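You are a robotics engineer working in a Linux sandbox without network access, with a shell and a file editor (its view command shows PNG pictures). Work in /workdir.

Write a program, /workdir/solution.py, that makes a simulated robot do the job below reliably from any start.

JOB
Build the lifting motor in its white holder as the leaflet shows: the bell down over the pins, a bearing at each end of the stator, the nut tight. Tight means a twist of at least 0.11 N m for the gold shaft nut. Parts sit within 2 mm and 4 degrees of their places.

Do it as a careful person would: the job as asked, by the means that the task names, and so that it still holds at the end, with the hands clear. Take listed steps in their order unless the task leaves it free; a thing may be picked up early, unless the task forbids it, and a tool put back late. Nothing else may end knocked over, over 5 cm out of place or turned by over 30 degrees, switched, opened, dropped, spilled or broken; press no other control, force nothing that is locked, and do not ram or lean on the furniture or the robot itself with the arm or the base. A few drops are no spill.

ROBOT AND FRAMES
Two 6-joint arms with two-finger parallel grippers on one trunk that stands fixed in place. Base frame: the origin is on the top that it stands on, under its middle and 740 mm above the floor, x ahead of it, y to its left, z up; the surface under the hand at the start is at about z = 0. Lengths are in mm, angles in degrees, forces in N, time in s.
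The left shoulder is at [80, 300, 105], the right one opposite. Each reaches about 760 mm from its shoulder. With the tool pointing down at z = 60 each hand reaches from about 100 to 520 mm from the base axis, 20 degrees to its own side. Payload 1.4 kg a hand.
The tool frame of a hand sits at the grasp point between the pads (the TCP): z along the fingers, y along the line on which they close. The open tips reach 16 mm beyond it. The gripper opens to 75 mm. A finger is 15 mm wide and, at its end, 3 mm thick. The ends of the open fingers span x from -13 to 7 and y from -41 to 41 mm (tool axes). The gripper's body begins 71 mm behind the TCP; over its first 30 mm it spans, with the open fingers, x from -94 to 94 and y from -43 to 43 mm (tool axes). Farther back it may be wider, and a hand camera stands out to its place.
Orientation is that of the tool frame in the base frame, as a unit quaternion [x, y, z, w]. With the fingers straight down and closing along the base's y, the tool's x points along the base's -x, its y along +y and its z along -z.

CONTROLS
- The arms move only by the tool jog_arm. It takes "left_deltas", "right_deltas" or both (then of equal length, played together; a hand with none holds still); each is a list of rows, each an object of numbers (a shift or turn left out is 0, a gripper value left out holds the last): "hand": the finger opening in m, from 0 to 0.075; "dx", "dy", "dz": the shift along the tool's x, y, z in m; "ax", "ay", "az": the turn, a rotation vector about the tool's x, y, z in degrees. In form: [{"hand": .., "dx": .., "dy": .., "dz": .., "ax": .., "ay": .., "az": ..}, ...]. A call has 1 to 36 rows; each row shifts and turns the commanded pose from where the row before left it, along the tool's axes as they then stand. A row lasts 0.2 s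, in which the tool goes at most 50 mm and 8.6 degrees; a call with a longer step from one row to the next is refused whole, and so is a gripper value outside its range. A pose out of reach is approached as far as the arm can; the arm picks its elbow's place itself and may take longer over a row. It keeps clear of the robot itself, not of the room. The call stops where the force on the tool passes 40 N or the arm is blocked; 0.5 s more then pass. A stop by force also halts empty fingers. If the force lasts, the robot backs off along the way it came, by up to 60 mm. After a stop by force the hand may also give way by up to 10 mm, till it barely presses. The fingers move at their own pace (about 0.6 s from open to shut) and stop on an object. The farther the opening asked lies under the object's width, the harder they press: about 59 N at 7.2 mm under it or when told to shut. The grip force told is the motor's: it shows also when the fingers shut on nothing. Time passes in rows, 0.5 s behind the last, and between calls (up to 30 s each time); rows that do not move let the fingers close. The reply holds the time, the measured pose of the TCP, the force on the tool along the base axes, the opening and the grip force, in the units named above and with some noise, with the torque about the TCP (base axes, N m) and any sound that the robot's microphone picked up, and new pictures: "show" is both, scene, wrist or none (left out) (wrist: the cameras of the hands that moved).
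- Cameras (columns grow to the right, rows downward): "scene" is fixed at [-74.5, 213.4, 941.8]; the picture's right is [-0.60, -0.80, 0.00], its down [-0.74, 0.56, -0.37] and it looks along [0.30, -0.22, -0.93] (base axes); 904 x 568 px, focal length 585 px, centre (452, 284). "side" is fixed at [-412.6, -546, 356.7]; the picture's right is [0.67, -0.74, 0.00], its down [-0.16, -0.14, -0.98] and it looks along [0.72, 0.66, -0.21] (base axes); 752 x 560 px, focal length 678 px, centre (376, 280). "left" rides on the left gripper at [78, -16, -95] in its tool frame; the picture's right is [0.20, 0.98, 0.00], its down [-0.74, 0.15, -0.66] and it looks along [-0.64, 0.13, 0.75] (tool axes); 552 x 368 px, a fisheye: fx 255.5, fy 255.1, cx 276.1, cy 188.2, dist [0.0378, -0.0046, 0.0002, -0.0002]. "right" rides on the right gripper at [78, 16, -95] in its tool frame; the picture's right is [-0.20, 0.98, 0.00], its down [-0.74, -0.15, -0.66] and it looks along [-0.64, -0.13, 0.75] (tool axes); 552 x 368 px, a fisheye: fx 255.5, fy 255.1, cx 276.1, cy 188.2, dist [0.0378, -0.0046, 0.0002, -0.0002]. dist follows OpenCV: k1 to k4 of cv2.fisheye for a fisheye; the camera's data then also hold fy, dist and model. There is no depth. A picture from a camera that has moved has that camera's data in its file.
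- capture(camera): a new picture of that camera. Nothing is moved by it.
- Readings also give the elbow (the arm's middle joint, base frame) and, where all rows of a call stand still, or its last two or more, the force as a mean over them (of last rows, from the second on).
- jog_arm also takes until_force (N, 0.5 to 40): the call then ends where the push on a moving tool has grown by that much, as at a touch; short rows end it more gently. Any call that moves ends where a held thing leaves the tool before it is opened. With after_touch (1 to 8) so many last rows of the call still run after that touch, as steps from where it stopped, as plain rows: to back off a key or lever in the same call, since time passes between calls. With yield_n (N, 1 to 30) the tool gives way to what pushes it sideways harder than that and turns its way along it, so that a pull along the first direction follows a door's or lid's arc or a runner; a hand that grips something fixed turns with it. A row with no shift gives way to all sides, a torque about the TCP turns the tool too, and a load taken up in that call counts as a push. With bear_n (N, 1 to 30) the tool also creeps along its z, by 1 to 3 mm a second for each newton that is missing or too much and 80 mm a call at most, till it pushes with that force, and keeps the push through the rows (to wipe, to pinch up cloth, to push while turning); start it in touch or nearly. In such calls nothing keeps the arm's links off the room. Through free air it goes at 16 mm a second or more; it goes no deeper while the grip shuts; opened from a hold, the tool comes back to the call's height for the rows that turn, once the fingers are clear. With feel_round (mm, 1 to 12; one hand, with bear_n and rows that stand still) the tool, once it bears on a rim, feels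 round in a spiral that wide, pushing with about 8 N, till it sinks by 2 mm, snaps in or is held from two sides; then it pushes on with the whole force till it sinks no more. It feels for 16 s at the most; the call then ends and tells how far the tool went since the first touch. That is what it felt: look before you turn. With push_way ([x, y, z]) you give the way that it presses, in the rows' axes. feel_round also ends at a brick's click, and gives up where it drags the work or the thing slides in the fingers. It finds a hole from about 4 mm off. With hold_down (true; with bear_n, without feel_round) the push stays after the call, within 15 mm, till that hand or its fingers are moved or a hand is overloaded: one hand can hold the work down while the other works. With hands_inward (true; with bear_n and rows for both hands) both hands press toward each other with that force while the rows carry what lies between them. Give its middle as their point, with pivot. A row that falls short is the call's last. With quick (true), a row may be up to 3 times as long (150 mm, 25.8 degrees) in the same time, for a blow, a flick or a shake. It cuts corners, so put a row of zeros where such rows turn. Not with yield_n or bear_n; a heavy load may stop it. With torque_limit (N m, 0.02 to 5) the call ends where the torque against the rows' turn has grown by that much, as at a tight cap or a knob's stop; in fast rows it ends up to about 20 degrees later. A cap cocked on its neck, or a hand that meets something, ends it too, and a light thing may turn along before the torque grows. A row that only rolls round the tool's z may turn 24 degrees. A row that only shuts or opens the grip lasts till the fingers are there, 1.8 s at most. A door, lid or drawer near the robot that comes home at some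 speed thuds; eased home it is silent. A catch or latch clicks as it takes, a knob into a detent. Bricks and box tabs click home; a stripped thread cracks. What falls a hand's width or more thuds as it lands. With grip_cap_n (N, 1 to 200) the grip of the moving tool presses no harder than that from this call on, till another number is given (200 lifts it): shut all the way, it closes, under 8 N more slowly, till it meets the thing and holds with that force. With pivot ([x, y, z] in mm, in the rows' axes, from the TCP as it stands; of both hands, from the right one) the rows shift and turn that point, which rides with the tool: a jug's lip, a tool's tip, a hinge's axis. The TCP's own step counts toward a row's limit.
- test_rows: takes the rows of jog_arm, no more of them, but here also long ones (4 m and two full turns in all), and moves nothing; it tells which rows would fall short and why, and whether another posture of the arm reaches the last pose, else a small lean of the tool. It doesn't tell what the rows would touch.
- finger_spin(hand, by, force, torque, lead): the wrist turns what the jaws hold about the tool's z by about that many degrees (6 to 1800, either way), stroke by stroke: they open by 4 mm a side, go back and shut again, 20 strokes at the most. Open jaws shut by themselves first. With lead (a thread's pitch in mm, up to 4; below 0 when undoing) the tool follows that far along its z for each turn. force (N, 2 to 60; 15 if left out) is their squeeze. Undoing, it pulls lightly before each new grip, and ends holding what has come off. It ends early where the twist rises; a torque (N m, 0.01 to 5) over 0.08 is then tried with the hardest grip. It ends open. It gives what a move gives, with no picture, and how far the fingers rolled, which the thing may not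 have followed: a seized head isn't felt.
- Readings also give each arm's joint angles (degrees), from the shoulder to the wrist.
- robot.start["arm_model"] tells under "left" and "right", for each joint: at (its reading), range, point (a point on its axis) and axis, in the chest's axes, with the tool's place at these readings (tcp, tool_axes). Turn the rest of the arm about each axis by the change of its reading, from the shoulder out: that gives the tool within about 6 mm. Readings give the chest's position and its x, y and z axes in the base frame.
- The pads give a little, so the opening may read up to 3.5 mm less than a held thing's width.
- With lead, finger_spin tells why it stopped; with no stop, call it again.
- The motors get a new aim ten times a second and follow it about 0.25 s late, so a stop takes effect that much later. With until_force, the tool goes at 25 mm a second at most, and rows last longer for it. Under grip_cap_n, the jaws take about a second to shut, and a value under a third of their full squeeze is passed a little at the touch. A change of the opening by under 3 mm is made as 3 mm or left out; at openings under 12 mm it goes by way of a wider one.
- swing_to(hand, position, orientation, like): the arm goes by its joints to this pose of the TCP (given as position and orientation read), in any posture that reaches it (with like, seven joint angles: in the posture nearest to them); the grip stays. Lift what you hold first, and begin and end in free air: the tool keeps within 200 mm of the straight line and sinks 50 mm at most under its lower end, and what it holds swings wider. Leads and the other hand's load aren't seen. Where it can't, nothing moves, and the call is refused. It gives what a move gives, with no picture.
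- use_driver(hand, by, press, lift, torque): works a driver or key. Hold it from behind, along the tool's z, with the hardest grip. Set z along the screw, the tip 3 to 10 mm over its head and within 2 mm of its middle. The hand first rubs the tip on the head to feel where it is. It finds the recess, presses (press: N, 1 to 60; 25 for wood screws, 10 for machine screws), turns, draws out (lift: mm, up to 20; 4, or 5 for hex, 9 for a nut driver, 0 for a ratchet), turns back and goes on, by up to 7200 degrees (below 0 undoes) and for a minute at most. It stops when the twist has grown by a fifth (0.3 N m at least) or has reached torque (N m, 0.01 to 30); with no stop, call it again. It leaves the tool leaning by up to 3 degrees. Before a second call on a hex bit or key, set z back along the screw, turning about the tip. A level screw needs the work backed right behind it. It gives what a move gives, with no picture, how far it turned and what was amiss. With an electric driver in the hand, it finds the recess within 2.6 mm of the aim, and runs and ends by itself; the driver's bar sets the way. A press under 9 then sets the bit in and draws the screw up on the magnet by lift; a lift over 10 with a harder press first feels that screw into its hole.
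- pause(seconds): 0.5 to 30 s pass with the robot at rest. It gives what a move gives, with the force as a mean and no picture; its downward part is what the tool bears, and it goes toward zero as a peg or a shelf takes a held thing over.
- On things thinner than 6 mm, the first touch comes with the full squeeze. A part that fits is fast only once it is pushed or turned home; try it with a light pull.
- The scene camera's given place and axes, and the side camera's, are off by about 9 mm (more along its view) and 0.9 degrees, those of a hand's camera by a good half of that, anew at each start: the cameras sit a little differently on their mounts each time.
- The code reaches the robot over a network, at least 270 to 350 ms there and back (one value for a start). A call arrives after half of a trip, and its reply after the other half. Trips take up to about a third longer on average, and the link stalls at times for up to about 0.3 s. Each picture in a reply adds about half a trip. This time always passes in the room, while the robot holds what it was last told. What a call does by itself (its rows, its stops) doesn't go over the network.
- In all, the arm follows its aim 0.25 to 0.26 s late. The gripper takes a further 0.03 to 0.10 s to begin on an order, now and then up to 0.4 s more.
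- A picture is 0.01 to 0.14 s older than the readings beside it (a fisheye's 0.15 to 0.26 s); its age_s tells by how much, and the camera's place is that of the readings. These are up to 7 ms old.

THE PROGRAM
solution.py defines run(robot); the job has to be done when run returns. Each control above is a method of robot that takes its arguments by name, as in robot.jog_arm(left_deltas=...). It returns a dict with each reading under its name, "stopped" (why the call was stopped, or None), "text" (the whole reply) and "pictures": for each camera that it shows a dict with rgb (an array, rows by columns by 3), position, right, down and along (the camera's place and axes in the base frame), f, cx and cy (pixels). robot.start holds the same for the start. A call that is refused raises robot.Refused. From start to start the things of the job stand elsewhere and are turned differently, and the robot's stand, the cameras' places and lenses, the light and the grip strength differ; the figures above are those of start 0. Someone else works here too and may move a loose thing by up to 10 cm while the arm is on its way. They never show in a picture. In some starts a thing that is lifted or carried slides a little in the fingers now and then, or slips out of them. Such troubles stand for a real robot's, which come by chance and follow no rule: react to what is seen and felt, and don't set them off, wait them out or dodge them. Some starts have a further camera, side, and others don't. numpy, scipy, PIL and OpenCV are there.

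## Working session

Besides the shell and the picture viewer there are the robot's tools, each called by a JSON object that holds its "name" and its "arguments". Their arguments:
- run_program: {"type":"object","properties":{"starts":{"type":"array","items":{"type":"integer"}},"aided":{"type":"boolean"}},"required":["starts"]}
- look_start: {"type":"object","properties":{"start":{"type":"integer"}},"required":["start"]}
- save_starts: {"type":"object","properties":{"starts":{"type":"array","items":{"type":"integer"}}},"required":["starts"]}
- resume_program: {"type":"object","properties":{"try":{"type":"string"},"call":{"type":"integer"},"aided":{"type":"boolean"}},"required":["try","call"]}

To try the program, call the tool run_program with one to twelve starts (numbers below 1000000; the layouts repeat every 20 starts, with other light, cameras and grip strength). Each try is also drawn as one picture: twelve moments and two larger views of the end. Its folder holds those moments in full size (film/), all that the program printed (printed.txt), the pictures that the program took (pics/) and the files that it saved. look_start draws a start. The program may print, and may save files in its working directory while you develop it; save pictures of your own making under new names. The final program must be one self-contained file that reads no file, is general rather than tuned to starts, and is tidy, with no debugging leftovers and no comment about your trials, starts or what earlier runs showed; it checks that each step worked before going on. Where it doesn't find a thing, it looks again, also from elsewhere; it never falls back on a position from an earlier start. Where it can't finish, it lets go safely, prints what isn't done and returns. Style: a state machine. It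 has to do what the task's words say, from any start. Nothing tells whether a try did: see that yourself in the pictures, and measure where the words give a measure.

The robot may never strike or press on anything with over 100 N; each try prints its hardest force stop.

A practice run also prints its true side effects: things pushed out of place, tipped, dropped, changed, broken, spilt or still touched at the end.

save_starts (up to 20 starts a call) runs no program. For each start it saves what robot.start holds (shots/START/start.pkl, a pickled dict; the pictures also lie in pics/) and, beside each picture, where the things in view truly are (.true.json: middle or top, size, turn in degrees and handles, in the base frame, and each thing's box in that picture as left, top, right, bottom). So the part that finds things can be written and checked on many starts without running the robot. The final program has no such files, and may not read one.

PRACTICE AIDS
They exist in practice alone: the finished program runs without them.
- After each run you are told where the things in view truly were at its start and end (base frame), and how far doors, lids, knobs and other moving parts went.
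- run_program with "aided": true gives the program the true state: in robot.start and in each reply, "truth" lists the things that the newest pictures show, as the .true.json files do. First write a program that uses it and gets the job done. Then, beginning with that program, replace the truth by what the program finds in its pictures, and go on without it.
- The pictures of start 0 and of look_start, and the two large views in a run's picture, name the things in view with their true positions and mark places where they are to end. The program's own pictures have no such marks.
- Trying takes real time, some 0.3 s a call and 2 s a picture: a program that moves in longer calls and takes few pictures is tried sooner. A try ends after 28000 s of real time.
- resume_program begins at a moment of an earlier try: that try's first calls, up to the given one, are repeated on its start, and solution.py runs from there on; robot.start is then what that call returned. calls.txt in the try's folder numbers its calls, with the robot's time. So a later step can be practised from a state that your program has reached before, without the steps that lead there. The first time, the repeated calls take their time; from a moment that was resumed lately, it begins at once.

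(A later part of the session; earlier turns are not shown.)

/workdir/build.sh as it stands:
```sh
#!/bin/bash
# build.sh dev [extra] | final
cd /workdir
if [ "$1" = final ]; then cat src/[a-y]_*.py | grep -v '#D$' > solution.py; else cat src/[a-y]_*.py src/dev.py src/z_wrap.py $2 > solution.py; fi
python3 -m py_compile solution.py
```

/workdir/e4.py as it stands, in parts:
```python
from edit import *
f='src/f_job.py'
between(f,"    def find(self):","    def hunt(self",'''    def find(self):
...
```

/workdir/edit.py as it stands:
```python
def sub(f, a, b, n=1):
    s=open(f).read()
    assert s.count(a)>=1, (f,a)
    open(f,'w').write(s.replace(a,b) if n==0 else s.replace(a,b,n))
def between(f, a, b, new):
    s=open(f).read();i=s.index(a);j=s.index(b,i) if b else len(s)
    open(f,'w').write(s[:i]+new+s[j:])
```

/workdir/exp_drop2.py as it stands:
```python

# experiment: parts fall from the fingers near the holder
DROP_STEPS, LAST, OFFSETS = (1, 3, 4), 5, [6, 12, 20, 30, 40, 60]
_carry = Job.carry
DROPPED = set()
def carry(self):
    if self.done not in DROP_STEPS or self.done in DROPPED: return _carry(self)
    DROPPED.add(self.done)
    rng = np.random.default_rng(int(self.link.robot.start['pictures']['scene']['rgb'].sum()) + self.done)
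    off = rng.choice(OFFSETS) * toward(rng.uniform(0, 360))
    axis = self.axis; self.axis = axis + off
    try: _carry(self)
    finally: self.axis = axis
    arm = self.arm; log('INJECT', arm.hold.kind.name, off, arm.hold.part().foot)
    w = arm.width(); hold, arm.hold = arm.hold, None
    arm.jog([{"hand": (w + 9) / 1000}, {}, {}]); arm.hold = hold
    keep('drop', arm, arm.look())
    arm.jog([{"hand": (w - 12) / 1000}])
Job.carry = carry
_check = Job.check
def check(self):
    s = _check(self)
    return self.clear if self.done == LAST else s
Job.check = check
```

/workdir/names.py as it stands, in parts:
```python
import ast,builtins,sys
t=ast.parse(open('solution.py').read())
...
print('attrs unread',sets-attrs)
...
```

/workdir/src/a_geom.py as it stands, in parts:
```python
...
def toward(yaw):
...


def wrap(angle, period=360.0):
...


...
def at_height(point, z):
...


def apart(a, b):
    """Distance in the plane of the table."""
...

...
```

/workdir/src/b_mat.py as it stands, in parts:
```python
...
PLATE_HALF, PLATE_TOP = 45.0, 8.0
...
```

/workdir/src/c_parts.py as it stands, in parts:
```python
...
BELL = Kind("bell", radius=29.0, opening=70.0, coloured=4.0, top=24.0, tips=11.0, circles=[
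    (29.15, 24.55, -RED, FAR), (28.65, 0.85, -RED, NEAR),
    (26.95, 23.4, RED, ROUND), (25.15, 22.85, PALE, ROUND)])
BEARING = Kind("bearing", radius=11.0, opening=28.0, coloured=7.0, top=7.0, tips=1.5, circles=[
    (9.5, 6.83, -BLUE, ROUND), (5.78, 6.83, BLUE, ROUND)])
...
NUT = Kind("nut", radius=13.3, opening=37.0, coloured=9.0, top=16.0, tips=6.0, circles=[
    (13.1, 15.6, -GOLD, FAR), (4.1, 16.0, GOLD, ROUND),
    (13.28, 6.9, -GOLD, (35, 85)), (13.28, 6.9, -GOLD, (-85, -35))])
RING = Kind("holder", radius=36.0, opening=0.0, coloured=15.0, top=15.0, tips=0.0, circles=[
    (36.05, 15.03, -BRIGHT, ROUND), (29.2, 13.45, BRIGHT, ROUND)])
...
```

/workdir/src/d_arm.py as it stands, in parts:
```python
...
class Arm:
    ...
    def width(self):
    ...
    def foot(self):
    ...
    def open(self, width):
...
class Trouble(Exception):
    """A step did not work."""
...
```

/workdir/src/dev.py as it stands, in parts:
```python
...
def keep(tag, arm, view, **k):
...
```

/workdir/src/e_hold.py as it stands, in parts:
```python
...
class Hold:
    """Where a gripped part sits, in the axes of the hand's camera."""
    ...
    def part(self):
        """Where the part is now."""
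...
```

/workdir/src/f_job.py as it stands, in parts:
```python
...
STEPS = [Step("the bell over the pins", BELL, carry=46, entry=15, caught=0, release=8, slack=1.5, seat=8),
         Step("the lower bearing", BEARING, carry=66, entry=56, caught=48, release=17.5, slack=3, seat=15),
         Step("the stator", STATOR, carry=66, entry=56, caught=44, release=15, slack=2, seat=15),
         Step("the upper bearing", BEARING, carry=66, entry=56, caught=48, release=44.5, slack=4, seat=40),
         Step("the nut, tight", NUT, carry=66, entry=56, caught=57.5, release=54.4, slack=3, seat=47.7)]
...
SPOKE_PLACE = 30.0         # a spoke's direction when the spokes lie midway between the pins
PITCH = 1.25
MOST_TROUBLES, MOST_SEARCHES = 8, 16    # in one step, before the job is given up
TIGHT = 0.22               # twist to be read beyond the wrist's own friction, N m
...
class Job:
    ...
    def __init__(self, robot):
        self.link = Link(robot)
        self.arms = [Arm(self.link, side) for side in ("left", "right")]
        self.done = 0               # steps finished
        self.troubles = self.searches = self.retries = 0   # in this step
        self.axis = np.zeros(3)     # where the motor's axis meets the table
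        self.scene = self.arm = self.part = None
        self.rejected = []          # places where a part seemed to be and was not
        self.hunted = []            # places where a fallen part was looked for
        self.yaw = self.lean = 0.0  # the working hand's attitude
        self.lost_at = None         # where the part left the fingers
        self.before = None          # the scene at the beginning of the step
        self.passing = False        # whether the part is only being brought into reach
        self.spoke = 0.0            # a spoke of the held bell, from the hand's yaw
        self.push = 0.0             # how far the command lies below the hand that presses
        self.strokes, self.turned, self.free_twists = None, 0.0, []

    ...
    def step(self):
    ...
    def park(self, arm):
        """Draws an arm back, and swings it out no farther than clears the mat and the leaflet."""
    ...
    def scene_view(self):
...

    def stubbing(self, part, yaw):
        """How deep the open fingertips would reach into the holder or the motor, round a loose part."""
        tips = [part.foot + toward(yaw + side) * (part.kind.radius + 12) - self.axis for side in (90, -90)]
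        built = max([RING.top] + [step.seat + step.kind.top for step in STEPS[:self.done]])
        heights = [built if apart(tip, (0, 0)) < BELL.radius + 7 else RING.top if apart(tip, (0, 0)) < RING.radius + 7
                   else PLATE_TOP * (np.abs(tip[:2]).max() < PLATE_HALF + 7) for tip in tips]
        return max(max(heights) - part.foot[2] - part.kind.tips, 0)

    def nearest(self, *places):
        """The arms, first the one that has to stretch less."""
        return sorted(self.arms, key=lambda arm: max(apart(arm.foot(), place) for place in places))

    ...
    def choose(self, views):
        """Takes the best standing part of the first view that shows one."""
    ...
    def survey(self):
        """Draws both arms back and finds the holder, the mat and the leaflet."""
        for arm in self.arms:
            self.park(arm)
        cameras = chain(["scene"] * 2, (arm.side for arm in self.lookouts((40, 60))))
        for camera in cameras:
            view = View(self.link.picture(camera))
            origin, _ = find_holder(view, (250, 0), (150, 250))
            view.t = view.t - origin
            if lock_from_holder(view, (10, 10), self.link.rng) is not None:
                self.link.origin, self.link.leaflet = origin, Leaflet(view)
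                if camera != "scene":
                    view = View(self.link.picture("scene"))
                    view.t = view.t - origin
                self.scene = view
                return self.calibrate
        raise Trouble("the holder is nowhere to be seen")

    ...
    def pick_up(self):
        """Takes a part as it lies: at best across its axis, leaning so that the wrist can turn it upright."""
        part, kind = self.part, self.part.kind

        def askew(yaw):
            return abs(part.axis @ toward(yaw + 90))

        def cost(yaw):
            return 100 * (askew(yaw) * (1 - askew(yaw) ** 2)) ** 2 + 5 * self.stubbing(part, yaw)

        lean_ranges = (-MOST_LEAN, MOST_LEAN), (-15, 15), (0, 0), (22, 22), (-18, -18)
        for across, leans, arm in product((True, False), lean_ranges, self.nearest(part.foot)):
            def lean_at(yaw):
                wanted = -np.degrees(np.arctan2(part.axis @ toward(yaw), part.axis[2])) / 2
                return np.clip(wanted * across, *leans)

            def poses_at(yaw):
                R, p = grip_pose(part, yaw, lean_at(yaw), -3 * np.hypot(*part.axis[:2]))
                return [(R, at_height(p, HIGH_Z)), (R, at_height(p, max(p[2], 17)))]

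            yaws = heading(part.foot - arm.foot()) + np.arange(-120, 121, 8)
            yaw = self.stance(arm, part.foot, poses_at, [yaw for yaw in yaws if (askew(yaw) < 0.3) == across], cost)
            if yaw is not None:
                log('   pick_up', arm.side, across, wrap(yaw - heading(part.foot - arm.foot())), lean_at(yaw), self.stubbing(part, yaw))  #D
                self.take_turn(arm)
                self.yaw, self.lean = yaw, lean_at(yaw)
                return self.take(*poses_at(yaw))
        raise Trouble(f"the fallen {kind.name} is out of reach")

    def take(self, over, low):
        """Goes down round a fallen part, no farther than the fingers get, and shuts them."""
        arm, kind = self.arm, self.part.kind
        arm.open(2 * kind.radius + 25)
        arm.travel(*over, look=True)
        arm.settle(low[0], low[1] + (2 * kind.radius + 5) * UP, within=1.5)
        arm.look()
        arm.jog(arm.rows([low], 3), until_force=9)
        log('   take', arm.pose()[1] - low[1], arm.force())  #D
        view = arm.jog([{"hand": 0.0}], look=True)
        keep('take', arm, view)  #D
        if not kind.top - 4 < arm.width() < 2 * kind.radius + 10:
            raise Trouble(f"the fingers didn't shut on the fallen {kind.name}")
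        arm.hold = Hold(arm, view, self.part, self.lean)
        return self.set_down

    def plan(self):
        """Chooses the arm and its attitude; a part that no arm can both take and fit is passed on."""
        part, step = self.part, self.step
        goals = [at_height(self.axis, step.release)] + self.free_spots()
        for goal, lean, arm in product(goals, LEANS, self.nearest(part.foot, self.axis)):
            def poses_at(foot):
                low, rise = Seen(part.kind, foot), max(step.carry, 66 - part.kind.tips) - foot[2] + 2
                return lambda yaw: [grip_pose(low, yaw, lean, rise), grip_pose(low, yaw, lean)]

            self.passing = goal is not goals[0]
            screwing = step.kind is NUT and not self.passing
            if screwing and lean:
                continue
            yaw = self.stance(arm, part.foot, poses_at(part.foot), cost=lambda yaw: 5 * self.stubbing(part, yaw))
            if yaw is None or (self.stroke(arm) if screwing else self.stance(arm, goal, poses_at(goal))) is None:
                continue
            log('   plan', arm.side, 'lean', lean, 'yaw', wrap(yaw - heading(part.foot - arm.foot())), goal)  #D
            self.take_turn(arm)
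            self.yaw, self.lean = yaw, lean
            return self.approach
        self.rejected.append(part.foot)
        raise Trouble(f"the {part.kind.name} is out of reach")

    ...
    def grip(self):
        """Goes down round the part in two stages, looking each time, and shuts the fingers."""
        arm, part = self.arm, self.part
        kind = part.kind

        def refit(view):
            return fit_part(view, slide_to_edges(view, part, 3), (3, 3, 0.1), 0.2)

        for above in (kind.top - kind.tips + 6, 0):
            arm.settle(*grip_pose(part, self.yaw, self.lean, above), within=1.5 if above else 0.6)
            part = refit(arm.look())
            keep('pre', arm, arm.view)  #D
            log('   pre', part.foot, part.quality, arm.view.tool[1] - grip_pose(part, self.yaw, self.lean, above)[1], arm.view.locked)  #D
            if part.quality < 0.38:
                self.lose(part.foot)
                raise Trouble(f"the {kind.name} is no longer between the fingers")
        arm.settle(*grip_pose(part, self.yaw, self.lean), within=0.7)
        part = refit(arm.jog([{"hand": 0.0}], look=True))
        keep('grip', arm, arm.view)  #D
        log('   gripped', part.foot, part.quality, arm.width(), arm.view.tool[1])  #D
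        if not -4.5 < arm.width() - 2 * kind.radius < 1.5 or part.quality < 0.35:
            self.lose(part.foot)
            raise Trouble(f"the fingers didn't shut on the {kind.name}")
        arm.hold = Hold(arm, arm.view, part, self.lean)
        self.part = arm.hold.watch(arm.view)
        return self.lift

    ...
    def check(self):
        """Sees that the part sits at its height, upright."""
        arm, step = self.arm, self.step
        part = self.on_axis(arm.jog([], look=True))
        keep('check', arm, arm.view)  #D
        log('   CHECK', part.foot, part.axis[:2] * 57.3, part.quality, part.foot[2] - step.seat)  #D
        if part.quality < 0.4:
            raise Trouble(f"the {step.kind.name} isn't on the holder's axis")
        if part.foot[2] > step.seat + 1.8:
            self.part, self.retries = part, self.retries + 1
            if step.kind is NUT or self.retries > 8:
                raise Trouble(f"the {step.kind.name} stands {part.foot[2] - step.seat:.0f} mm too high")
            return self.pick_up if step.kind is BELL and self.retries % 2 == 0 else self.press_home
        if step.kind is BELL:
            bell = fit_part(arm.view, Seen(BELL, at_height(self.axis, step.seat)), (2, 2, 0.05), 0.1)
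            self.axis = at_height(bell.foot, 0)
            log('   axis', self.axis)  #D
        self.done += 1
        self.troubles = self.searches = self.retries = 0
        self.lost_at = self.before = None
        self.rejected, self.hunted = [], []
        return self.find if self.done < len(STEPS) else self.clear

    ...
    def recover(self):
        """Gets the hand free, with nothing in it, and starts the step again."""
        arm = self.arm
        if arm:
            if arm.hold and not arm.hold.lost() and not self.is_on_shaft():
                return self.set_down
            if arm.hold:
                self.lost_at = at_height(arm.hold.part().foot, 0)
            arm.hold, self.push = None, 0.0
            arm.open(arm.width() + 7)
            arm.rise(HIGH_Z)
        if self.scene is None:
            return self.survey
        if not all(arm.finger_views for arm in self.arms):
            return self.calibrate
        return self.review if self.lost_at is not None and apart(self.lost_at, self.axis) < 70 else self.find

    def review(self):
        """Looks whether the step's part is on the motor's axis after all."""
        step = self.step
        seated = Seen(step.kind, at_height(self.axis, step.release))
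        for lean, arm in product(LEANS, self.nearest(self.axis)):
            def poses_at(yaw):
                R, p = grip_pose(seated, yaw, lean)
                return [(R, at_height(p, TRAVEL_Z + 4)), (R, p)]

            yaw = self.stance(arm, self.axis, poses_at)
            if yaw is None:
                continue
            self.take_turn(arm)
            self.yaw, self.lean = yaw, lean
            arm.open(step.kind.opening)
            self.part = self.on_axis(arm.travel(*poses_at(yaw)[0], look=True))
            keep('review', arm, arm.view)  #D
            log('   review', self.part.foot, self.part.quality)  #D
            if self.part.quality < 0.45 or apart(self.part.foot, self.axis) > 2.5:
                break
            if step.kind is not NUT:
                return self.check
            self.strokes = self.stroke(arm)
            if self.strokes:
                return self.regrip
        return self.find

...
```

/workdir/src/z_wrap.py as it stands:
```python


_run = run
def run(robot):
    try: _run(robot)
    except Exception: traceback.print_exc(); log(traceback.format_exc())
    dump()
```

```bash
cd /workdir && python3 - <<'E'
from edit import *
f='src/f_job.py'
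sub(f,'''        self.before = None          # the scene at the beginning of the step
''','''        self.fallen = False         # whether it left them unasked
        self.before = None          # the scene at the beginning of the step
''')
sub(f,'''            self.park(arm)
        if self.choose(self.scene_view() for _ in range(2)):
''','''            self.park(arm)
        if self.fallen and self.step.kind in (BEARING, NUT):    # a twin or a nut on its head would pass for it
            self.scene_view()
            return self.hunt
        if self.choose(self.scene_view() for _ in range(2)):
''')
sub(f,'''        self.lost_at = self.before = None
        self.rejected, self.hunted = [], []
''','''        self.lost_at = self.before = None
        self.rejected, self.hunted, self.fallen = [], [], False
''')
sub(f,'''                self.lost_at = at_height(arm.hold.part().foot, 0)
            arm.hold, self.push = None, 0.0
''','''                self.lost_at, self.fallen = at_height(arm.hold.part().foot, 0), True
            arm.hold, self.push = None, 0.0
''')
sub(f,'''            if self.part.quality < 0.45 or apart(self.part.foot, self.axis) > 2.5:
                break
''','''            if self.part.quality < 0.45 or apart(self.part.foot, self.axis) > 2.5:
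                self.fallen = True
                break
''')
sub(f,'''        part, kind = self.part, self.part.kind

        def askew(yaw):
''','''        part, kind = self.part, self.part.kind
        if self.done == 1 and apart(part.foot, self.axis) < BELL.radius and part.foot[2] < STEPS[0].seat + BELL.top:
            raise Trouble(f"the {kind.name} has fallen into the bell, where the fingers don't get at it")

        def askew(yaw):
''')
E
sed -i 's/DROP_STEPS, LAST, OFFSETS = .*/DROP_STEPS, LAST, OFFSETS = (1, 3, 4), 5, [6, 20, 36, 42, 50]/' exp_drop2.py
python3 - <<'E'
from edit import *
sub('/workdir/exp_drop2.py','off = rng.choice(OFFSETS) * toward','off = rng.choice(OFFSETS[2 * (self.done == 1):]) * toward')
E
./build.sh dev exp_drop2.py && python3 names.py
```

```text
undefined set()
unused {None, '__init__', 'time', 'truth', '_'}
attrs unread set()
self attrs unknown set()
```

{"name": "run_program", "arguments": {"starts": [3,17,5,10,14,19]}}

```text
start 3: the program ran to its end; ended at 699 s after 342 calls; force stops 0; side effects: none; picture: runs/029_start3/film.png
truly, at the start (base frame, mm): red motor bell middle [118.0, -67.0, 24.0], turned 41.0 degrees; ball bearing middle [114.0, 119.0, 24.0], turned -57.0 degrees; wound stator middle [287.0, -134.0, 16.0], turned -45.0 degrees; ball bearing middle [169.0, 35.0, 24.0], turned -57.0 degrees; gold shaft nut middle [141.0, 77.0, 28.0], turned 123.0 degrees; leaflet middle [513.0, -238.0, 133.0], turned -95.0 degrees; spring clamp middle [481.0, 339.0, 13.0], turned 125.0 degrees; green cell middle [234.0, -561.0, 41.0], turned 90.0 degrees; bearing peg board middle [141.0, 77.0, 13.0], turned -57.0 degrees; green cell middle [234.0, -607.0, 41.0], turned 90.0 degrees; wooden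 cell rack middle [234.0, -630.0, 15.0], turned -90.0 degrees; green cell middle [234.0, -653.0, 41.0], turned 90.0 degrees; green cell middle [234.0, -699.0, 41.0], turned 90.0 degrees
truly, at the end (base frame, mm): red motor bell middle [184.0, -160.0, 32.0], turned -30.0 degrees; ball bearing middle [114.0, 119.0, 24.0], turned -57.0 degrees; wound stator middle [286.0, -133.0, 16.0], turned -48.0 degrees; ball bearing middle [257.0, -112.0, 4.0], turned -45.0 degrees; gold shaft nut middle [141.0, 77.0, 28.0], turned 123.0 degrees; green cell middle [234.0, -561.0, 41.0], turned 90.0 degrees; green cell middle [234.0, -607.0, 41.0], turned 90.0 degrees; wooden cell rack middle [234.0, -630.0, 15.0], turned -90.0 degrees; green cell middle [234.0, -653.0, 41.0], turned 90.0 degrees; spring clamp middle [481.0, 339.0, 13.0], turned 125.0 degrees; green cell middle [234.0, -699.0, 41.0], turned 90.0 degrees; bearing peg board middle [141.0, 77.0, 13.0], turned -57.0 degrees; silver thumb nut middle [154.0, -695.0, 8.0], turned 90.0 degrees; leaflet middle [513.0, -238.0, 133.0], turned -95.0 degrees; white pack shell middle [199.0, -830.0, 49.0], turned -90.0 degrees
align: the bell slipped out of the fingers
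carry: the bearing slipped out of the fingers
grip: the right hand bears on something
pick_up: the fingers didn't shut on the fallen bearing
pick_up: the fingers didn't shut on the fallen bearing
pick_up: the fingers didn't shut on the fallen bearing
grip: the right hand bears on something
pick_up: the fingers didn't shut on the fallen bearing
grip: the right hand bears on something
pick_up: the fingers didn't shut on the fallen bearing
Not done: the lower bearing; the stator; the upper bearing; the nut, tight

start 17: the program ran to its end; ended at 1184 s after 1175 calls; force stops 0; side effects: none; picture: runs/029_start17/film.png
truly, at the start (base frame, mm): red motor bell middle [125.0, 53.0, 24.0], turned 148.0 degrees; ball bearing middle [370.0, 83.0, 24.0], turned -110.0 degrees; wound stator middle [77.0, -141.0, 16.0], turned 128.0 degrees; ball bearing middle [336.0, -11.0, 24.0], turned -110.0 degrees; gold shaft nut middle [353.0, 36.0, 28.0], turned 70.0 degrees; spring clamp middle [531.0, 389.0, 13.0], turned 125.0 degrees; leaflet middle [581.0, -129.0, 133.0], turned -91.0 degrees; green cell middle [284.0, -511.0, 41.0], turned 90.0 degrees; bearing peg board middle [353.0, 36.0, 13.0], turned -110.0 degrees; green cell middle [284.0, -557.0, 41.0], turned 90.0 degrees; wooden cell rack middle [284.0, -580.0, 15.0], turned -90.0 degrees; green cell middle [284.0, -603.0, 41.0], turned 90.0 degrees; green cell middle [284.0, -649.0, 41.0], turned 90.0 degrees; silver thumb nut middle [204.0, -645.0, 8.0], turned 90.0 degrees
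truly, at the end (base frame, mm): red motor bell middle [234.0, -110.0, 32.0], turned 150.0 degrees; ball bearing middle [234.0, -110.0, 19.0], turned -147.0 degrees; wound stator middle [234.0, -111.0, 31.0], turned 132.0 degrees; ball bearing middle [102.0, 349.0, 11.0], turned -120.0 degrees; gold shaft nut middle [353.0, 36.0, 28.0], turned 70.0 degrees; green cell middle [284.0, -511.0, 41.0], turned 90.0 degrees; green cell middle [284.0, -557.0, 41.0], turned 90.0 degrees; wooden cell rack middle [284.0, -580.0, 15.0], turned -90.0 degrees; green cell middle [284.0, -603.0, 41.0], turned 90.0 degrees; silver thumb nut middle [204.0, -645.0, 8.0], turned 90.0 degrees; green cell middle [284.0, -649.0, 41.0], turned 90.0 degrees; bearing peg board middle [353.0, 36.0, 13.0], turned -110.0 degrees; spring clamp middle [531.0, 389.0, 13.0], turned 125.0 degrees; white pack shell middle [249.0, -780.0, 49.0], turned -90.0 degrees
carry: the bearing can't be held upright over the holder
carry: the bearing slipped out of the fingers
scan: no bearing is to be seen
scan: no bearing is to be seen
scan: no bearing is to be seen
pick_up: the fingers didn't shut on the fallen bearing
scan: no bearing is to be seen
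plan: the bearing is out of reach
pick_up: the fingers didn't shut on the fallen bearing
scan: no bearing is to be seen
Not done: the upper bearing; the nut, tight

start 5: the program ran to its end; ended at 1657 s after 818 calls; force stops 0; side effects: none; picture: runs/029_start5/film.png
truly, at the start (base frame, mm): red motor bell middle [230.0, 127.0, 24.0], turned 174.0 degrees; ball bearing middle [248.0, 305.0, 24.0], turned -62.0 degrees; wound stator middle [68.0, -86.0, 16.0], turned -150.0 degrees; ball bearing middle [295.0, 216.0, 24.0], turned -62.0 degrees; gold shaft nut middle [272.0, 261.0, 28.0], turned 118.0 degrees; green cell middle [234.0, -411.0, 41.0], turned 90.0 degrees; bearing peg board middle [272.0, 261.0, 13.0], turned -62.0 degrees; leaflet middle [414.0, -141.0, 133.0], turned -79.0 degrees; green cell middle [234.0, -457.0, 41.0], turned 90.0 degrees; wooden cell rack middle [234.0, -480.0, 15.0], turned -90.0 degrees; green cell middle [234.0, -503.0, 41.0], turned 90.0 degrees; spring clamp middle [481.0, 489.0, 13.0], turned 125.0 degrees; green cell middle [234.0, -549.0, 41.0], turned 90.0 degrees; silver thumb nut middle [154.0, -545.0, 8.0], turned 90.0 degrees; white pack shell middle [199.0, -680.0, 49.0], turned -90.0 degrees; leaflet middle [488.0, -680.0, 133.0], turned -90.0 degrees
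truly, at the end (base frame, mm): red motor bell middle [184.0, -10.0, 32.0], turned -148.0 degrees; ball bearing middle [184.0, -9.0, 43.0], turned 35.0 degrees; wound stator middle [185.0, -9.0, 31.0], turned -85.0 degrees; ball bearing middle [184.0, -9.0, 19.0], turned -121.0 degrees; gold shaft nut middle [265.0, -113.0, 11.0], turned 33.0 degrees; green cell middle [234.0, -411.0, 41.0], turned 90.0 degrees; green cell middle [234.0, -457.0, 41.0], turned 90.0 degrees; green cell middle [234.0, -503.0, 41.0], turned 90.0 degrees; wooden cell rack middle [234.0, -480.0, 15.0], turned -90.0 degrees; green cell middle [234.0, -549.0, 41.0], turned 90.0 degrees; silver thumb nut middle [154.0, -545.0, 8.0], turned 90.0 degrees; bearing peg board middle [272.0, 262.0, 13.0], turned -63.0 degrees; white pack shell middle [199.0, -680.0, 49.0], turned -90.0 degrees; spring clamp middle [481.0, 489.0, 13.0], turned 125.0 degrees; leaflet middle [431.0, -122.0, 133.0], turned -84.0 degrees; leaflet middle [488.0, -680.0, 133.0], turned -90.0 degrees
carry: the bearing slipped out of the fingers
carry: the bearing slipped out of the fingers
carry: the nut slipped out of the fingers
pick_up: the fingers didn't shut on the fallen nut
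pick_up: the fingers didn't shut on the fallen nut
find: the nut keeps getting away
find: the nut keeps getting away
find: the nut keeps getting away
find: the nut keeps getting away
find: the nut keeps getting away
find: the nut keeps getting away
Not done: the nut, tight

start 10: the program ran to its end; ended at 1564 s after 854 calls; force stops 0; side effects: none; picture: runs/029_start10/film.png
truly, at the start (base frame, mm): red motor bell middle [104.0, 30.0, 24.0], turned -113.0 degrees; ball bearing middle [391.0, 213.0, 24.0], turned -102.0 degrees; wound stator middle [379.0, -267.0, 16.0], turned 155.0 degrees; ball bearing middle [370.0, 115.0, 24.0], turned -102.0 degrees; gold shaft nut middle [381.0, 164.0, 28.0], turned 78.0 degrees; green cell middle [334.0, -411.0, 41.0], turned 90.0 degrees; bearing peg board middle [381.0, 164.0, 13.0], turned -102.0 degrees; green cell middle [334.0, -457.0, 41.0], turned 90.0 degrees; leaflet middle [555.0, -154.0, 133.0], turned -93.0 degrees; wooden cell rack middle [334.0, -480.0, 15.0], turned -90.0 degrees; green cell middle [334.0, -503.0, 41.0], turned 90.0 degrees; green cell middle [334.0, -549.0, 41.0], turned 90.0 degrees; spring clamp middle [581.0, 489.0, 13.0], turned 125.0 degrees; silver thumb nut middle [254.0, -545.0, 8.0], turned 90.0 degrees; white pack shell middle [299.0, -680.0, 49.0], turned -90.0 degrees; leaflet middle [588.0, -680.0, 133.0], turned -90.0 degrees
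truly, at the end (base frame, mm): red motor bell middle [284.0, -9.0, 32.0], turned -89.0 degrees; ball bearing middle [284.0, -9.0, 43.0], turned -150.0 degrees; wound stator middle [284.0, -8.0, 31.0], turned 142.0 degrees; ball bearing middle [284.0, -9.0, 19.0], turned -130.0 degrees; gold shaft nut middle [247.0, -133.0, 8.0], turned -13.0 degrees; green cell middle [334.0, -411.0, 41.0], turned 90.0 degrees; green cell middle [334.0, -457.0, 41.0], turned 90.0 degrees; green cell middle [334.0, -503.0, 41.0], turned 90.0 degrees; wooden cell rack middle [334.0, -480.0, 15.0], turned -90.0 degrees; silver thumb nut middle [254.0, -545.0, 8.0], turned 90.0 degrees; green cell middle [334.0, -549.0, 41.0], turned 90.0 degrees; white pack shell middle [299.0, -680.0, 49.0], turned -90.0 degrees; bearing peg board middle [381.0, 164.0, 13.0], turned -102.0 degrees; leaflet middle [555.0, -154.0, 133.0], turned -93.0 degrees; spring clamp middle [581.0, 489.0, 13.0], turned 125.0 degrees
carry: the bearing slipped out of the fingers
carry: the bearing slipped out of the fingers
pick_up: the fingers didn't shut on the fallen bearing
carry: the nut slipped out of the fingers
pick_up: the fingers didn't shut on the fallen nut
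pick_up: the fingers didn't shut on the fallen nut
pick_up: the fingers didn't shut on the fallen nut
find: the nut keeps getting away
find: the nut keeps getting away
find: the nut keeps getting away
find: the nut keeps getting away
find: the nut keeps getting away
Not done: the nut, tight

start 14: the program ran to its end; ended at 968 s after 562 calls; force stops 0; side effects: none; picture: runs/029_start14/film.png
truly, at the start (base frame, mm): red motor bell middle [206.0, 138.0, 24.0], turned -20.0 degrees; ball bearing middle [429.0, 263.0, 24.0], turned -122.0 degrees; wound stator middle [199.0, -169.0, 16.0], turned -14.0 degrees; ball bearing middle [376.0, 178.0, 24.0], turned -122.0 degrees; gold shaft nut middle [403.0, 220.0, 28.0], turned 58.0 degrees; bearing peg board middle [403.0, 220.0, 13.0], turned -122.0 degrees; green cell middle [284.0, -411.0, 41.0], turned 90.0 degrees; green cell middle [284.0, -457.0, 41.0], turned 90.0 degrees; wooden cell rack middle [284.0, -480.0, 15.0], turned -90.0 degrees; green cell middle [284.0, -503.0, 41.0], turned 90.0 degrees; leaflet middle [466.0, -113.0, 133.0], turned -82.0 degrees; spring clamp middle [531.0, 489.0, 13.0], turned 125.0 degrees; green cell middle [284.0, -549.0, 41.0], turned 90.0 degrees; silver thumb nut middle [204.0, -545.0, 8.0], turned 90.0 degrees; white pack shell middle [249.0, -680.0, 49.0], turned -90.0 degrees; leaflet middle [538.0, -680.0, 133.0], turned -90.0 degrees
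truly, at the end (base frame, mm): red motor bell middle [234.0, -9.0, 32.0], turned -29.0 degrees; ball bearing middle [263.0, -70.0, 4.0], turned 119.0 degrees; wound stator middle [234.0, -9.0, 31.0], turned -19.0 degrees; ball bearing middle [234.0, -9.0, 19.0], turned 121.0 degrees; gold shaft nut middle [403.0, 220.0, 28.0], turned 58.0 degrees; green cell middle [284.0, -411.0, 41.0], turned 90.0 degrees; green cell middle [284.0, -457.0, 41.0], turned 90.0 degrees; green cell middle [284.0, -503.0, 41.0], turned 90.0 degrees; wooden cell rack middle [284.0, -480.0, 15.0], turned -90.0 degrees; green cell middle [284.0, -549.0, 41.0], turned 90.0 degrees; silver thumb nut middle [204.0, -545.0, 8.0], turned 90.0 degrees; bearing peg board middle [403.0, 220.0, 13.0], turned -122.0 degrees; white pack shell middle [249.0, -680.0, 49.0], turned -90.0 degrees; spring clamp middle [531.0, 489.0, 13.0], turned 125.0 degrees; leaflet middle [466.0, -113.0, 133.0], turned -82.0 degrees; leaflet middle [538.0, -680.0, 133.0], turned -90.0 degrees
carry: the bearing slipped out of the fingers
pick_up: the fingers didn't shut on the fallen bearing
carry: the bearing slipped out of the fingers
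grip: the right hand bears on something
grip: the right hand bears on something
grip: the right hand bears on something
pick_up: the fingers didn't shut on the fallen bearing
grip: the right hand bears on something
grip: the right hand bears on something
pick_up: the fingers didn't shut on the fallen bearing
grip: the right hand bears on something
Not done: the upper bearing; the nut, tight

start 19: the program ran to its end; ended at 1502 s after 780 calls; force stops 0; side effects: none; picture: runs/029_start19/film.png
truly, at the start (base frame, mm): red motor bell middle [222.0, 96.0, 24.0], turned 135.0 degrees; ball bearing middle [346.0, 260.0, 24.0], turned -105.0 degrees; wound stator middle [142.0, -184.0, 16.0], turned -125.0 degrees; ball bearing middle [320.0, 164.0, 24.0], turned -105.0 degrees; gold shaft nut middle [333.0, 212.0, 28.0], turned 75.0 degrees; bearing peg board middle [333.0, 212.0, 13.0], turned -105.0 degrees; green cell middle [334.0, -411.0, 41.0], turned 90.0 degrees; green cell middle [334.0, -457.0, 41.0], turned 90.0 degrees; wooden cell rack middle [334.0, -480.0, 15.0], turned -90.0 degrees; green cell middle [334.0, -503.0, 41.0], turned 90.0 degrees; green cell middle [334.0, -549.0, 41.0], turned 90.0 degrees; spring clamp middle [581.0, 489.0, 13.0], turned 125.0 degrees; silver thumb nut middle [254.0, -545.0, 8.0], turned 90.0 degrees; leaflet middle [550.0, 22.0, 133.0], turned -100.0 degrees; white pack shell middle [299.0, -680.0, 49.0], turned -90.0 degrees; leaflet middle [588.0, -680.0, 133.0], turned -90.0 degrees
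truly, at the end (base frame, mm): red motor bell middle [182.0, 418.0, 24.0], turned -119.0 degrees; ball bearing middle [182.0, 418.0, 11.0], turned -44.0 degrees; wound stator middle [182.0, 418.0, 23.0], turned 5.0 degrees; ball bearing middle [172.0, 428.0, 42.0], turned -28.0 degrees; gold shaft nut middle [333.0, 212.0, 28.0], turned 75.0 degrees; green cell middle [334.0, -411.0, 41.0], turned 90.0 degrees; green cell middle [334.0, -457.0, 41.0], turned 90.0 degrees; green cell middle [334.0, -503.0, 41.0], turned 90.0 degrees; wooden cell rack middle [334.0, -480.0, 15.0], turned -90.0 degrees; green cell middle [334.0, -549.0, 41.0], turned 90.0 degrees; bearing peg board middle [333.0, 212.0, 13.0], turned -105.0 degrees; spring clamp middle [581.0, 489.0, 13.0], turned 125.0 degrees
carry: the bearing slipped out of the fingers
lift: the stator slipped out of the fingers
carry: the bearing slipped out of the fingers
scan: no bearing is to be seen
scan: no bearing is to be seen
scan: no bearing is to be seen
scan: no bearing is to be seen
scan: no bearing is to be seen
scan: no bearing is to be seen
find: the bearing keeps getting away
find: the bearing keeps getting away
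Not done: the upper bearing; the nut, tight
```

```bash
cd /workdir && for s in 3 14; do echo == $s; grep -v -E " lock " runs/029_start$s/log.txt | awk '/INJECT/{f++} f>=('$s'==3?1:2)' | cut -c1-200 | grep -E "TROUBLE|stray|pick_up |plan |take|pre |settle|found" | head -28; done
```

```text
== 3
TROUBLE the bearing slipped out of the fingers
   stray [72. 46.  0.] [73.24 47.28  3.95] 5.926812275707657 -134.9991388973357 0.8712848651120255
 290.6 plan 153
   plan right lean 0 yaw 0.0 [ 0.02 -0.02 17.5 ]
   found [(array([73.5, 47.7, -0. ]), 1.0)]
        settle [  0.81  -0.97 -59.88] [-0.42  0.34 -0.84] [ 45.7   6.7 104.8  63.7  87.8  -1.1] [-1.1  -0.1   0.43]
        settle [ -0.13  -0.74 -16.7 ] [ 0.04  0.18 -0.08] [ 45.5   9.2 112.1  54.3  87.9  -0.7] [ 1.5  4.1 11.6]
TROUBLE the right hand bears on something
   stray [72. 48.  0.] [73.49 47.81  4.82] 7.5889233034322885 -140.12004389312997 0.879427222179907
 341.6 pick_up 178
   pick_up right True -8.0 3.7941397346520565 0
        settle [  2.64  -2.15 -63.35] [-0.25 -0.19 -1.28] [ 45.    2.9 103.2  65.8  87.8   5.7] [1.08 1.86 0.77]
   take [ 0.32 -0.96 25.33] [-0.7 -0.5  0.9]
TROUBLE the fingers didn't shut on the fallen bearing
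   stray [41.2  30.73  0.  ] [73.34 47.43  4.36] 10.241513442131568 -142.41172045670092 0.9058084174442963
 392.8 pick_up 203
   pick_up right True -8.0 5.113829117538325 0
        settle [  2.53  -0.95 -63.71] [ 0.03  0.13 -0.98] [ 45.    1.3 104.8  64.4  88.3   6. ] [-1.52 -0.97 -0.83]
        settle [-1.06 -0.5  -2.81] [-0.2   0.26  0.12] [ 44.3   3.6 116.4  50.2  88.3   6.3] [0.6 1.1 0.1]
   take [ 0.57 -1.1  26.02] [-0.4 -0.3  0.6]
TROUBLE the fingers didn't shut on the fallen bearing
   stray [41.2  30.73  0.  ] [73.4  47.44  4.59] 8.732943899038345 -155.50608945680992 0.8848877730730319
 449.5 pick_up 229
   pick_up right True -16.0 4.3235738702820345 0
        settle [  2.7   -1.31 -61.23] [-0.11 -0.24 -1.14] [ 44.1   2.2 104.4  64.9  88.4  12.9] [-1.48 -0.94 -0.99]
        settle [-0.62 -0.23 -3.88] [-0.22  0.43  0.06] [ 43.5   4.  115.6  51.3  88.7  13.4] [0.2 0.7 1.1]
   take [ 0.48 -1.27 25.73] [-1.1 -0.4 -0.2]
TROUBLE the fingers didn't shut on the fallen bearing
== 14
TROUBLE the bearing slipped out of the fingers
   stray [ 28. -58.   0.] [ 28.17 -60.85   3.7 ] 7.071668597449608 -142.18652013978704 0.8663517220359646
 540.0 plan 322
   plan right lean 0 yaw 40.0 [-0.27  0.13 44.5 ]
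   found [(array([ 28.4, -60.6,  -0. ]), 1.0)]
        settle [  3.08  -0.05 -59.96] [-0.2   0.16 -1.07] [ 54.3  13.3  97.1  66.3  88.2 -32.3] [-1.41 -1.29 -0.02]
        settle [-1.5  -1.33 -1.25] [-0.36  0.15  0.15] [ 53.6  17.  106.1  53.5  88.1 -31.9] [0.5 0.2 0.7]
   pre [ 28.41 -60.72  -0.  ] 1.0 [ 1.89 -0.59 -0.4 ] True
        settle [ -1.89   0.59 -11.1 ] [-0.19  0.16  0.2 ] [ 53.6  17.  106.5  53.2  88.1 -31.9] [0.7 1.9 0.1]
        settle [-0.78  3.02 -6.78] [ 0.71  0.39 -0.07] [ 53.9  17.2 107.4  52.6  88.7 -31.7] [ 0.9 -0.5  7.3]
        settle [-0.55  2.63 -6.05] [ 0.46  0.14 -0.14] [ 53.8  17.3 107.4  52.5  88.4 -31.9] [-2.6 -5.9  7.1]
        settle [ 0.07  2.33 -5.03] [ 0.37 -0.1   0.03] [ 53.7  17.4 107.5  52.4  88.1 -31.8] [ 0.4 -2.6 12. ]
        settle [ 0.27  2.23 -4.72] [ 0.29 -0.18  0.11] [ 53.7  17.4 107.6  52.3  88.1 -31.8] [ 1.4 -4.1 13.6]
        settle [ 0.36  2.26 -4.59] [ 0.13 -0.01  0.04] [ 53.8  17.2 107.8  52.   88.1 -31.8] [ 1.8 -3.5 15.2]
        settle [ 0.37  2.14 -4.4 ] [ 0.13 -0.01  0.04] [ 53.8  17.3 107.8  51.9  88.1 -31.7] [ 1.4 -4.6 16. ]
TROUBLE the right hand bears on something
   stray [ 30. -58.   0.] [ 28.29 -60.87   3.76] 4.842674571685704 -133.31806482686096 0.8488258317025441
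 598.1 plan 355
   plan right lean 0 yaw 40.0 [-0.27  0.13 44.5 ]
   found [(array([ 28.4, -60.7,  -0. ]), 1.0)]
        settle [  2.68  -0.11 -59.41] [ 0.07 -0.02 -1.23] [ 54.3  13.7  96.8  66.6  88.2 -32.5] [-1.84 -1.7  -0.02]
        settle [-1.37 -1.5  -1.94] [-0.49  0.24  0.49] [ 53.6  16.9 105.9  53.6  88.1 -31.5] [-3.3 -3.2 -1.1]
        settle [-0.72 -1.52 -1.29] [-0.32  0.41  0.32] [ 53.8  17.  106.1  53.5  88.3 -31.4] [-0.6 -0.6 -0.1]
   pre [ 28.44 -60.64  -0.  ] 1.0 [ 1.87  0.28 -0.12] True
        settle [ -1.87  -0.28 -11.38] [-0.16  0.15  0.42] [ 53.6  17.2 106.2  53.4  88.2 -31.6] [-0.7 -0.2  1.1]
        settle [ 0.86  1.95 -6.63] [ 0.4  -0.11 -0.08] [ 53.8  17.4 107.2  52.9  88.3 -31.9] [ 0.5 -0.3  6.8]
        settle [ 0.75  2.48 -5.44] [ 0.32 -0.02 -0.15] [ 53.9  17.3 107.6  52.5  88.3 -31.9] [1.2 0.9 8.8]
        settle [ 0.87  2.86 -4.34] [ 0.39 -0.11 -0.15] [ 53.8  17.4 107.8  52.3  88.3 -32. ] [-0.5 -3.9 10.8]
```

```bash
cd /workdir && for s in 5 10; do echo == $s; grep -v -E " lock " runs/029_start$s/log.txt | awk '/INJECT nut/{f++} f' | cut -c1-200 | grep -E "TROUBLE|stray|  pick_up |plan |take|pre |  set_down" | head -32; done; echo == 19;  grep -v -E " lock " runs/029_start19/log.txt | awk '/INJECT/{f++} f>1' | cut -c1-200 | grep -E "INJECT|TROUBLE|stray|  pick_up |plan |take|pre |  set_down|put_down" | head -12
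```

```text
== 5
TROUBLE the nut slipped out of the fingers
   stray [62. 86.  0.] [59.83 82.13 17.79] 158.22030960411914 54.487344492817755 0.7846363636363637
   pick_up left True -40.0 32.0 0
   take [ 0.22 -0.29  3.45] [0.3 0.1 1.1]
   set_down [ -12. -102.    0.] -32.0 -130.0580016931056
   stray [ 16. -92.   0.] [ 14.7  -94.29  16.27] 168.8608626465959 45.15508448901164 0.790096798212956
   pick_up right True 80.0 32.0 0
   take [-1.29 -0.98  0.18] [4.4 1.5 0.6]
   set_down [-14. 102.   0.] -32.0 -147.5733116017323
   stray [ 6. 94.  0.] [ 8.33 94.44 17.91] 157.19003816149848 166.22264427803688 0.7678102189781021
   pick_up left True 40.0 32.0 0
   take [1.56 0.09 0.17] [-0.5  0.4  1.9]
   set_down [ -12. -102.    0.] -32.0 -124.87269182434606
   stray [ 14. -98.   0.] [ 14.44 -94.55  17.7 ] 159.074299192752 -111.84642608891 0.7714388231072838
   pick_up right True 8.0 32.0 0
   take [ 1.69 -0.76 -0.07] [-0.8  0.7  0.5]
   set_down [-14. 102.   0.] -32.0 -127.07767335037606
   stray [10. 98.  0.] [  8.03 101.6   16.71] 166.24242289288458 -72.37079138425355 0.7733579335793359
   pick_up left True 80.0 32.0 0
   take [ 2.74 -1.78  3.3 ] [-1.5  3.3  0. ]
   set_down [ -12. -102.    0.] -32.0 -146.1380324455295
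   stray [ -34. -106.    0.] [ -31.22 -106.2    17.5 ] 160.69051009442722 -150.60082907888807 0.7884670487106016
   pick_up right True -40.0 32.0 0
   take [1.06 1.43 0.47] [-0.9  0.3  1.5]
   set_down [  38. -102.    0.] -32.0 -128.62450899529358
   stray [  52. -118.    0.] [  49.62 -119.33   16.57] 167.16273221351548 38.800415734213836 0.7845525436316376
   pick_up right True 80.0 -32.0 0
   take [ 0.95 -0.28 33.55] [-0.7 -1.9  0.5]
TROUBLE the fingers didn't shut on the fallen nut
   stray [  52. -118.    0.] [  49.98 -119.62   16.71] 166.21140382383427 44.058515196679956 0.7872230428360414
   pick_up right True 80.0 -32.0 0
   take [ 2.77 -1.19 33.9 ] [ 0.4 -1.3  0.2]
== 10
TROUBLE the nut slipped out of the fingers
   stray [  22. -124.    0.] [  24.42 -127.06   16.97] 165.5738243445706 81.82158800377707 0.764364437913299
   pick_up right True 88.0 -32.0 0
   take [ 2.64 -3.81 36.25] [ 1.1 -0.4  1.2]
TROUBLE the fingers didn't shut on the fallen nut
   stray [  22. -124.    0.] [  23.98 -126.61   16.6 ] 166.90015758841992 73.59729146366055 0.7747067448680353
   pick_up right True 88.0 -32.0 0
   take [ 3.88 -3.71 35.9 ] [ 0.1 -0.6  0.6]
TROUBLE the fingers didn't shut on the fallen nut
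   stray [  8.73 -37.48   0.  ] [  27.1  -125.41   17.66] 164.68964188818447 153.37193921848558 0.8201711491442544
   pick_up right True -56.0 32.0 0
   take [1.05 0.13 2.34] [0.5 1.2 0.8]
   set_down [-14. 102.   0.] -32.0 -132.7261641772298
   stray [-42. 124.   0.] [-36.14 123.38  17.6 ] 159.87879036363452 163.40356498189806 0.7559480894015862
   pick_up left True 24.0 32.0 0
   take [-0.42  0.67 -0.37] [ 0.3 -0.2  0.7]
TROUBLE the fingers didn't shut on the fallen nut
   stray [-10.  84.   0.] [-4.59 83.26 17.6 ] 159.88595409209896 163.56816142379512 0.7736652236652236
   pick_up left True 24.0 32.0 0
   take [-0.37 -0.31  0.63] [0.2 0.1 1.2]
   set_down [ -14. -102.    0.] -32.0 -127.88681817256389
   stray [ -44. -122.    0.] [ -43.09 -122.81   16.14] 169.93890444677456 9.169146045313123 0.7758964879852126
   pick_up right True 56.0 32.0 0
   take [ 3.27 -0.9   3.33] [0.5 0.  0.4]
   set_down [-14. 102.   0.] -32.0 -147.9414012822648
   stray [ 8. 92.  0.] [14.34 89.74 17.68] 159.19203883724072 158.19173663242267 0.7763464337700146
   pick_up left True 16.0 32.0 0
   take [1.94 0.13 2.01] [-0.4  0.   0.2]
   set_down [ -12. -102.    0.] -32.0 -127.45397513440452
   stray [ -32. -120.    0.] [ -32.98 -120.52   16.09] 169.90530984478198 28.298138612123708 0.78864400448263
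   pick_up right True 80.0 32.0 0
   take [ 0.34 -1.75 -0.24] [ 0.4 -0.3  1.2]
== 19
INJECT bearing [17.04 10.48  0.  ] [16.5  12.32 68.81]
TROUBLE the bearing slipped out of the fingers
   stray [30.  8.  0.] [16.67 12.32 48.72] 3.5788588965764965 142.52860651649004 0.8355126018571156
   pick_up left True 0.0 1.7616416185168635 0
   take [-0.05 -1.17  0.96] [ 0.6 -0.7  0.7]
   set_down [-14. 102.   0.] -1.6792952213685348 -1.6792952213685348
   put_down 92.10238447048204 [ 2.  -2.9  1.7]
   put_down 40.693581546848904 [-0.7  0.9 -0.2]
   put_down 40.70241965100665 [-1.8  2.1 -1.4]
   stray [ -7.59 106.95   0.  ] [-17.24 148.35  90.21] 76.77434475523576 -32.753476666594935 0.355662472242783
 499.1 plan 314
   plan left lean 0 yaw 0.0 [-0.3   0.34 44.5 ]
```

```bash
cd /workdir && python3 - <<'E'
from edit import *
f='src/f_job.py'
between(f,'    def stubbing(self, part, yaw):','    def nearest(self','''    def awkwardness(self, part, yaw):
        """Counts against a grip: fingertips that would reach into the holder or the motor, and a yaw that failed."""
        built = max([RING.top] + [step.seat + step.kind.top for step in STEPS[:self.done]])
        tiers = [(4, SHAFT_TOP * (self.done > 0)), (BELL.radius, built), (RING.radius, RING.top)]
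        tips = [part.foot + toward(yaw + 90) * side * (part.kind.radius + gap) for side in (1, -1) for gap in (3, 12)]
        heights = [height for tip in tips for radius, height in tiers if apart(tip, self.axis) < radius + 7]
        heights += [PLATE_TOP for tip in tips if np.abs(tip[:2]).max() < PLATE_HALF + 7]
        depth = max(max(heights, default=0) - part.foot[2] - part.kind.tips, 0)
        return 5 * depth + 6 * sum(abs(wrap(yaw - other)) < 35 for other in self.failed_yaws)

''')
sub(f,'''+ 5 * self.stubbing(part, yaw)
''','''+ self.awkwardness(part, yaw)
''')
sub(f,"lean_at(yaw), self.stubbing(part, yaw))  #D","lean_at(yaw), self.awkwardness(part, yaw))  #D")
sub(f,"cost=lambda yaw: 5 * self.stubbing(part, yaw))","cost=lambda yaw: self.awkwardness(part, yaw))")
sub(f,"PITCH = 1.25\n","SHAFT_TOP, PITCH = 56.0, 1.25\n")
sub(f,'''        self.yaw = self.lean = 0.0  # the working hand's attitude
''','''        self.yaw = self.lean = 0.0  # the working hand's attitude
        self.failed_yaws = []       # at which it didn't get hold of the part
''')
sub(f,"        self.rejected, self.hunted, self.fallen = [], [], False\n","        self.rejected, self.hunted, self.failed_yaws, self.fallen = [], [], [], False\n")
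sub(f,'''        arm, part = self.arm, self.part
        kind = part.kind

        def refit(view):''','''        arm, part = self.arm, self.part
        kind = part.kind
        self.failed_yaws.append(self.yaw)

        def refit(view):''')
sub(f,'''        arm.hold = Hold(arm, arm.view, part, self.lean)
''','''        arm.hold, self.failed_yaws = Hold(arm, arm.view, part, self.lean), []
''')
sub(f,'''        arm.open(2 * kind.radius + 25)
''','''        self.failed_yaws.append(self.yaw)
        arm.open(2 * kind.radius + 25)
''')
sub(f,'''        arm.hold = Hold(arm, view, self.part, self.lean)
''','''        arm.hold, self.failed_yaws = Hold(arm, view, self.part, self.lean), []
''')
sub(f,"if not kind.top - 4 < arm.width() < 2 * kind.radius + 10:","if not kind.top - 4 < arm.width() < 2.3 * kind.radius:")
sub(f,"self.failed_yaws = []       # at which it didn't get hold of the part","self.vain_yaws = []         # at which it has reached for the part without getting hold of it")
sub(f,"failed_yaws","vain_yaws",0)
E
grep -n "vain_yaws\|stubbing" src/f_job.py; for r in runs/02[0-2]*; do grep -h -A1 "   take" $r/log.txt | head -0; done; python3 - <<'E'
import pickle,glob
for f in sorted(glob.glob('/workdir/runs/0[12]*/keep.pkl')):
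    try: K=pickle.load(open(f,'rb'))
    except Exception as e: continue
    w=[round(k['last'][k['side']+'_gripper_width']) for k in K if k['tag']=='take']
    if w: print(f.split('/')[-2],w)
E
```

```text
57:        self.vain_yaws = []         # at which it has reached for the part without getting hold of it
141:        return 5 * depth + 6 * sum(abs(wrap(yaw - other)) < 35 for other in self.vain_yaws)
364:        self.vain_yaws.append(self.yaw)
375:        arm.hold, self.vain_yaws = Hold(arm, view, self.part, self.lean), []
420:        self.vain_yaws.append(self.yaw)
440:        arm.hold, self.vain_yaws = Hold(arm, arm.view, part, self.lean), []
548:        self.rejected, self.hunted, self.vain_yaws, self.fallen = [], [], [], False
022_start1 [57, 43]
022_start5 [56]
022_start6 [57, 49, 44]
022_start7 [57, 57, 58, 57, 56, 49, 48]
023_start13 [58, 49, 43, 43]
023_start3 [57, 44, 45]
023_start5 [57, 44]
023_start9 [60, 57]
027_start44 [38, 0, 0, 0, 0, 0, 0, 0]
028_start17 [25, 25, 25, 26]
028_start44 [26]
028_start8 [44, 44, 48, 43, 44, 44, 43]
029_start10 [0, 20, 0, 0, 25, 0, 25, 25, 25, 26, 25, 25, 25, 25, 26, 25, 25]
029_start14 [0, 20, 0, 0]
029_start17 [0, 0]
029_start19 [27]
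029_start3 [57, 0, 0, 0, 0, 0]
029_start5 [20, 20, 26, 25, 25, 26, 26, 25, 0, 0, 25, 26, 25, 26, 25, 26, 25]
```

```bash
cd /workdir && ./build.sh dev && python3 names.py
```

```text
undefined set()
unused {None, 'truth', '_', 'time', '__init__'}
attrs unread set()
self attrs unknown set()
```

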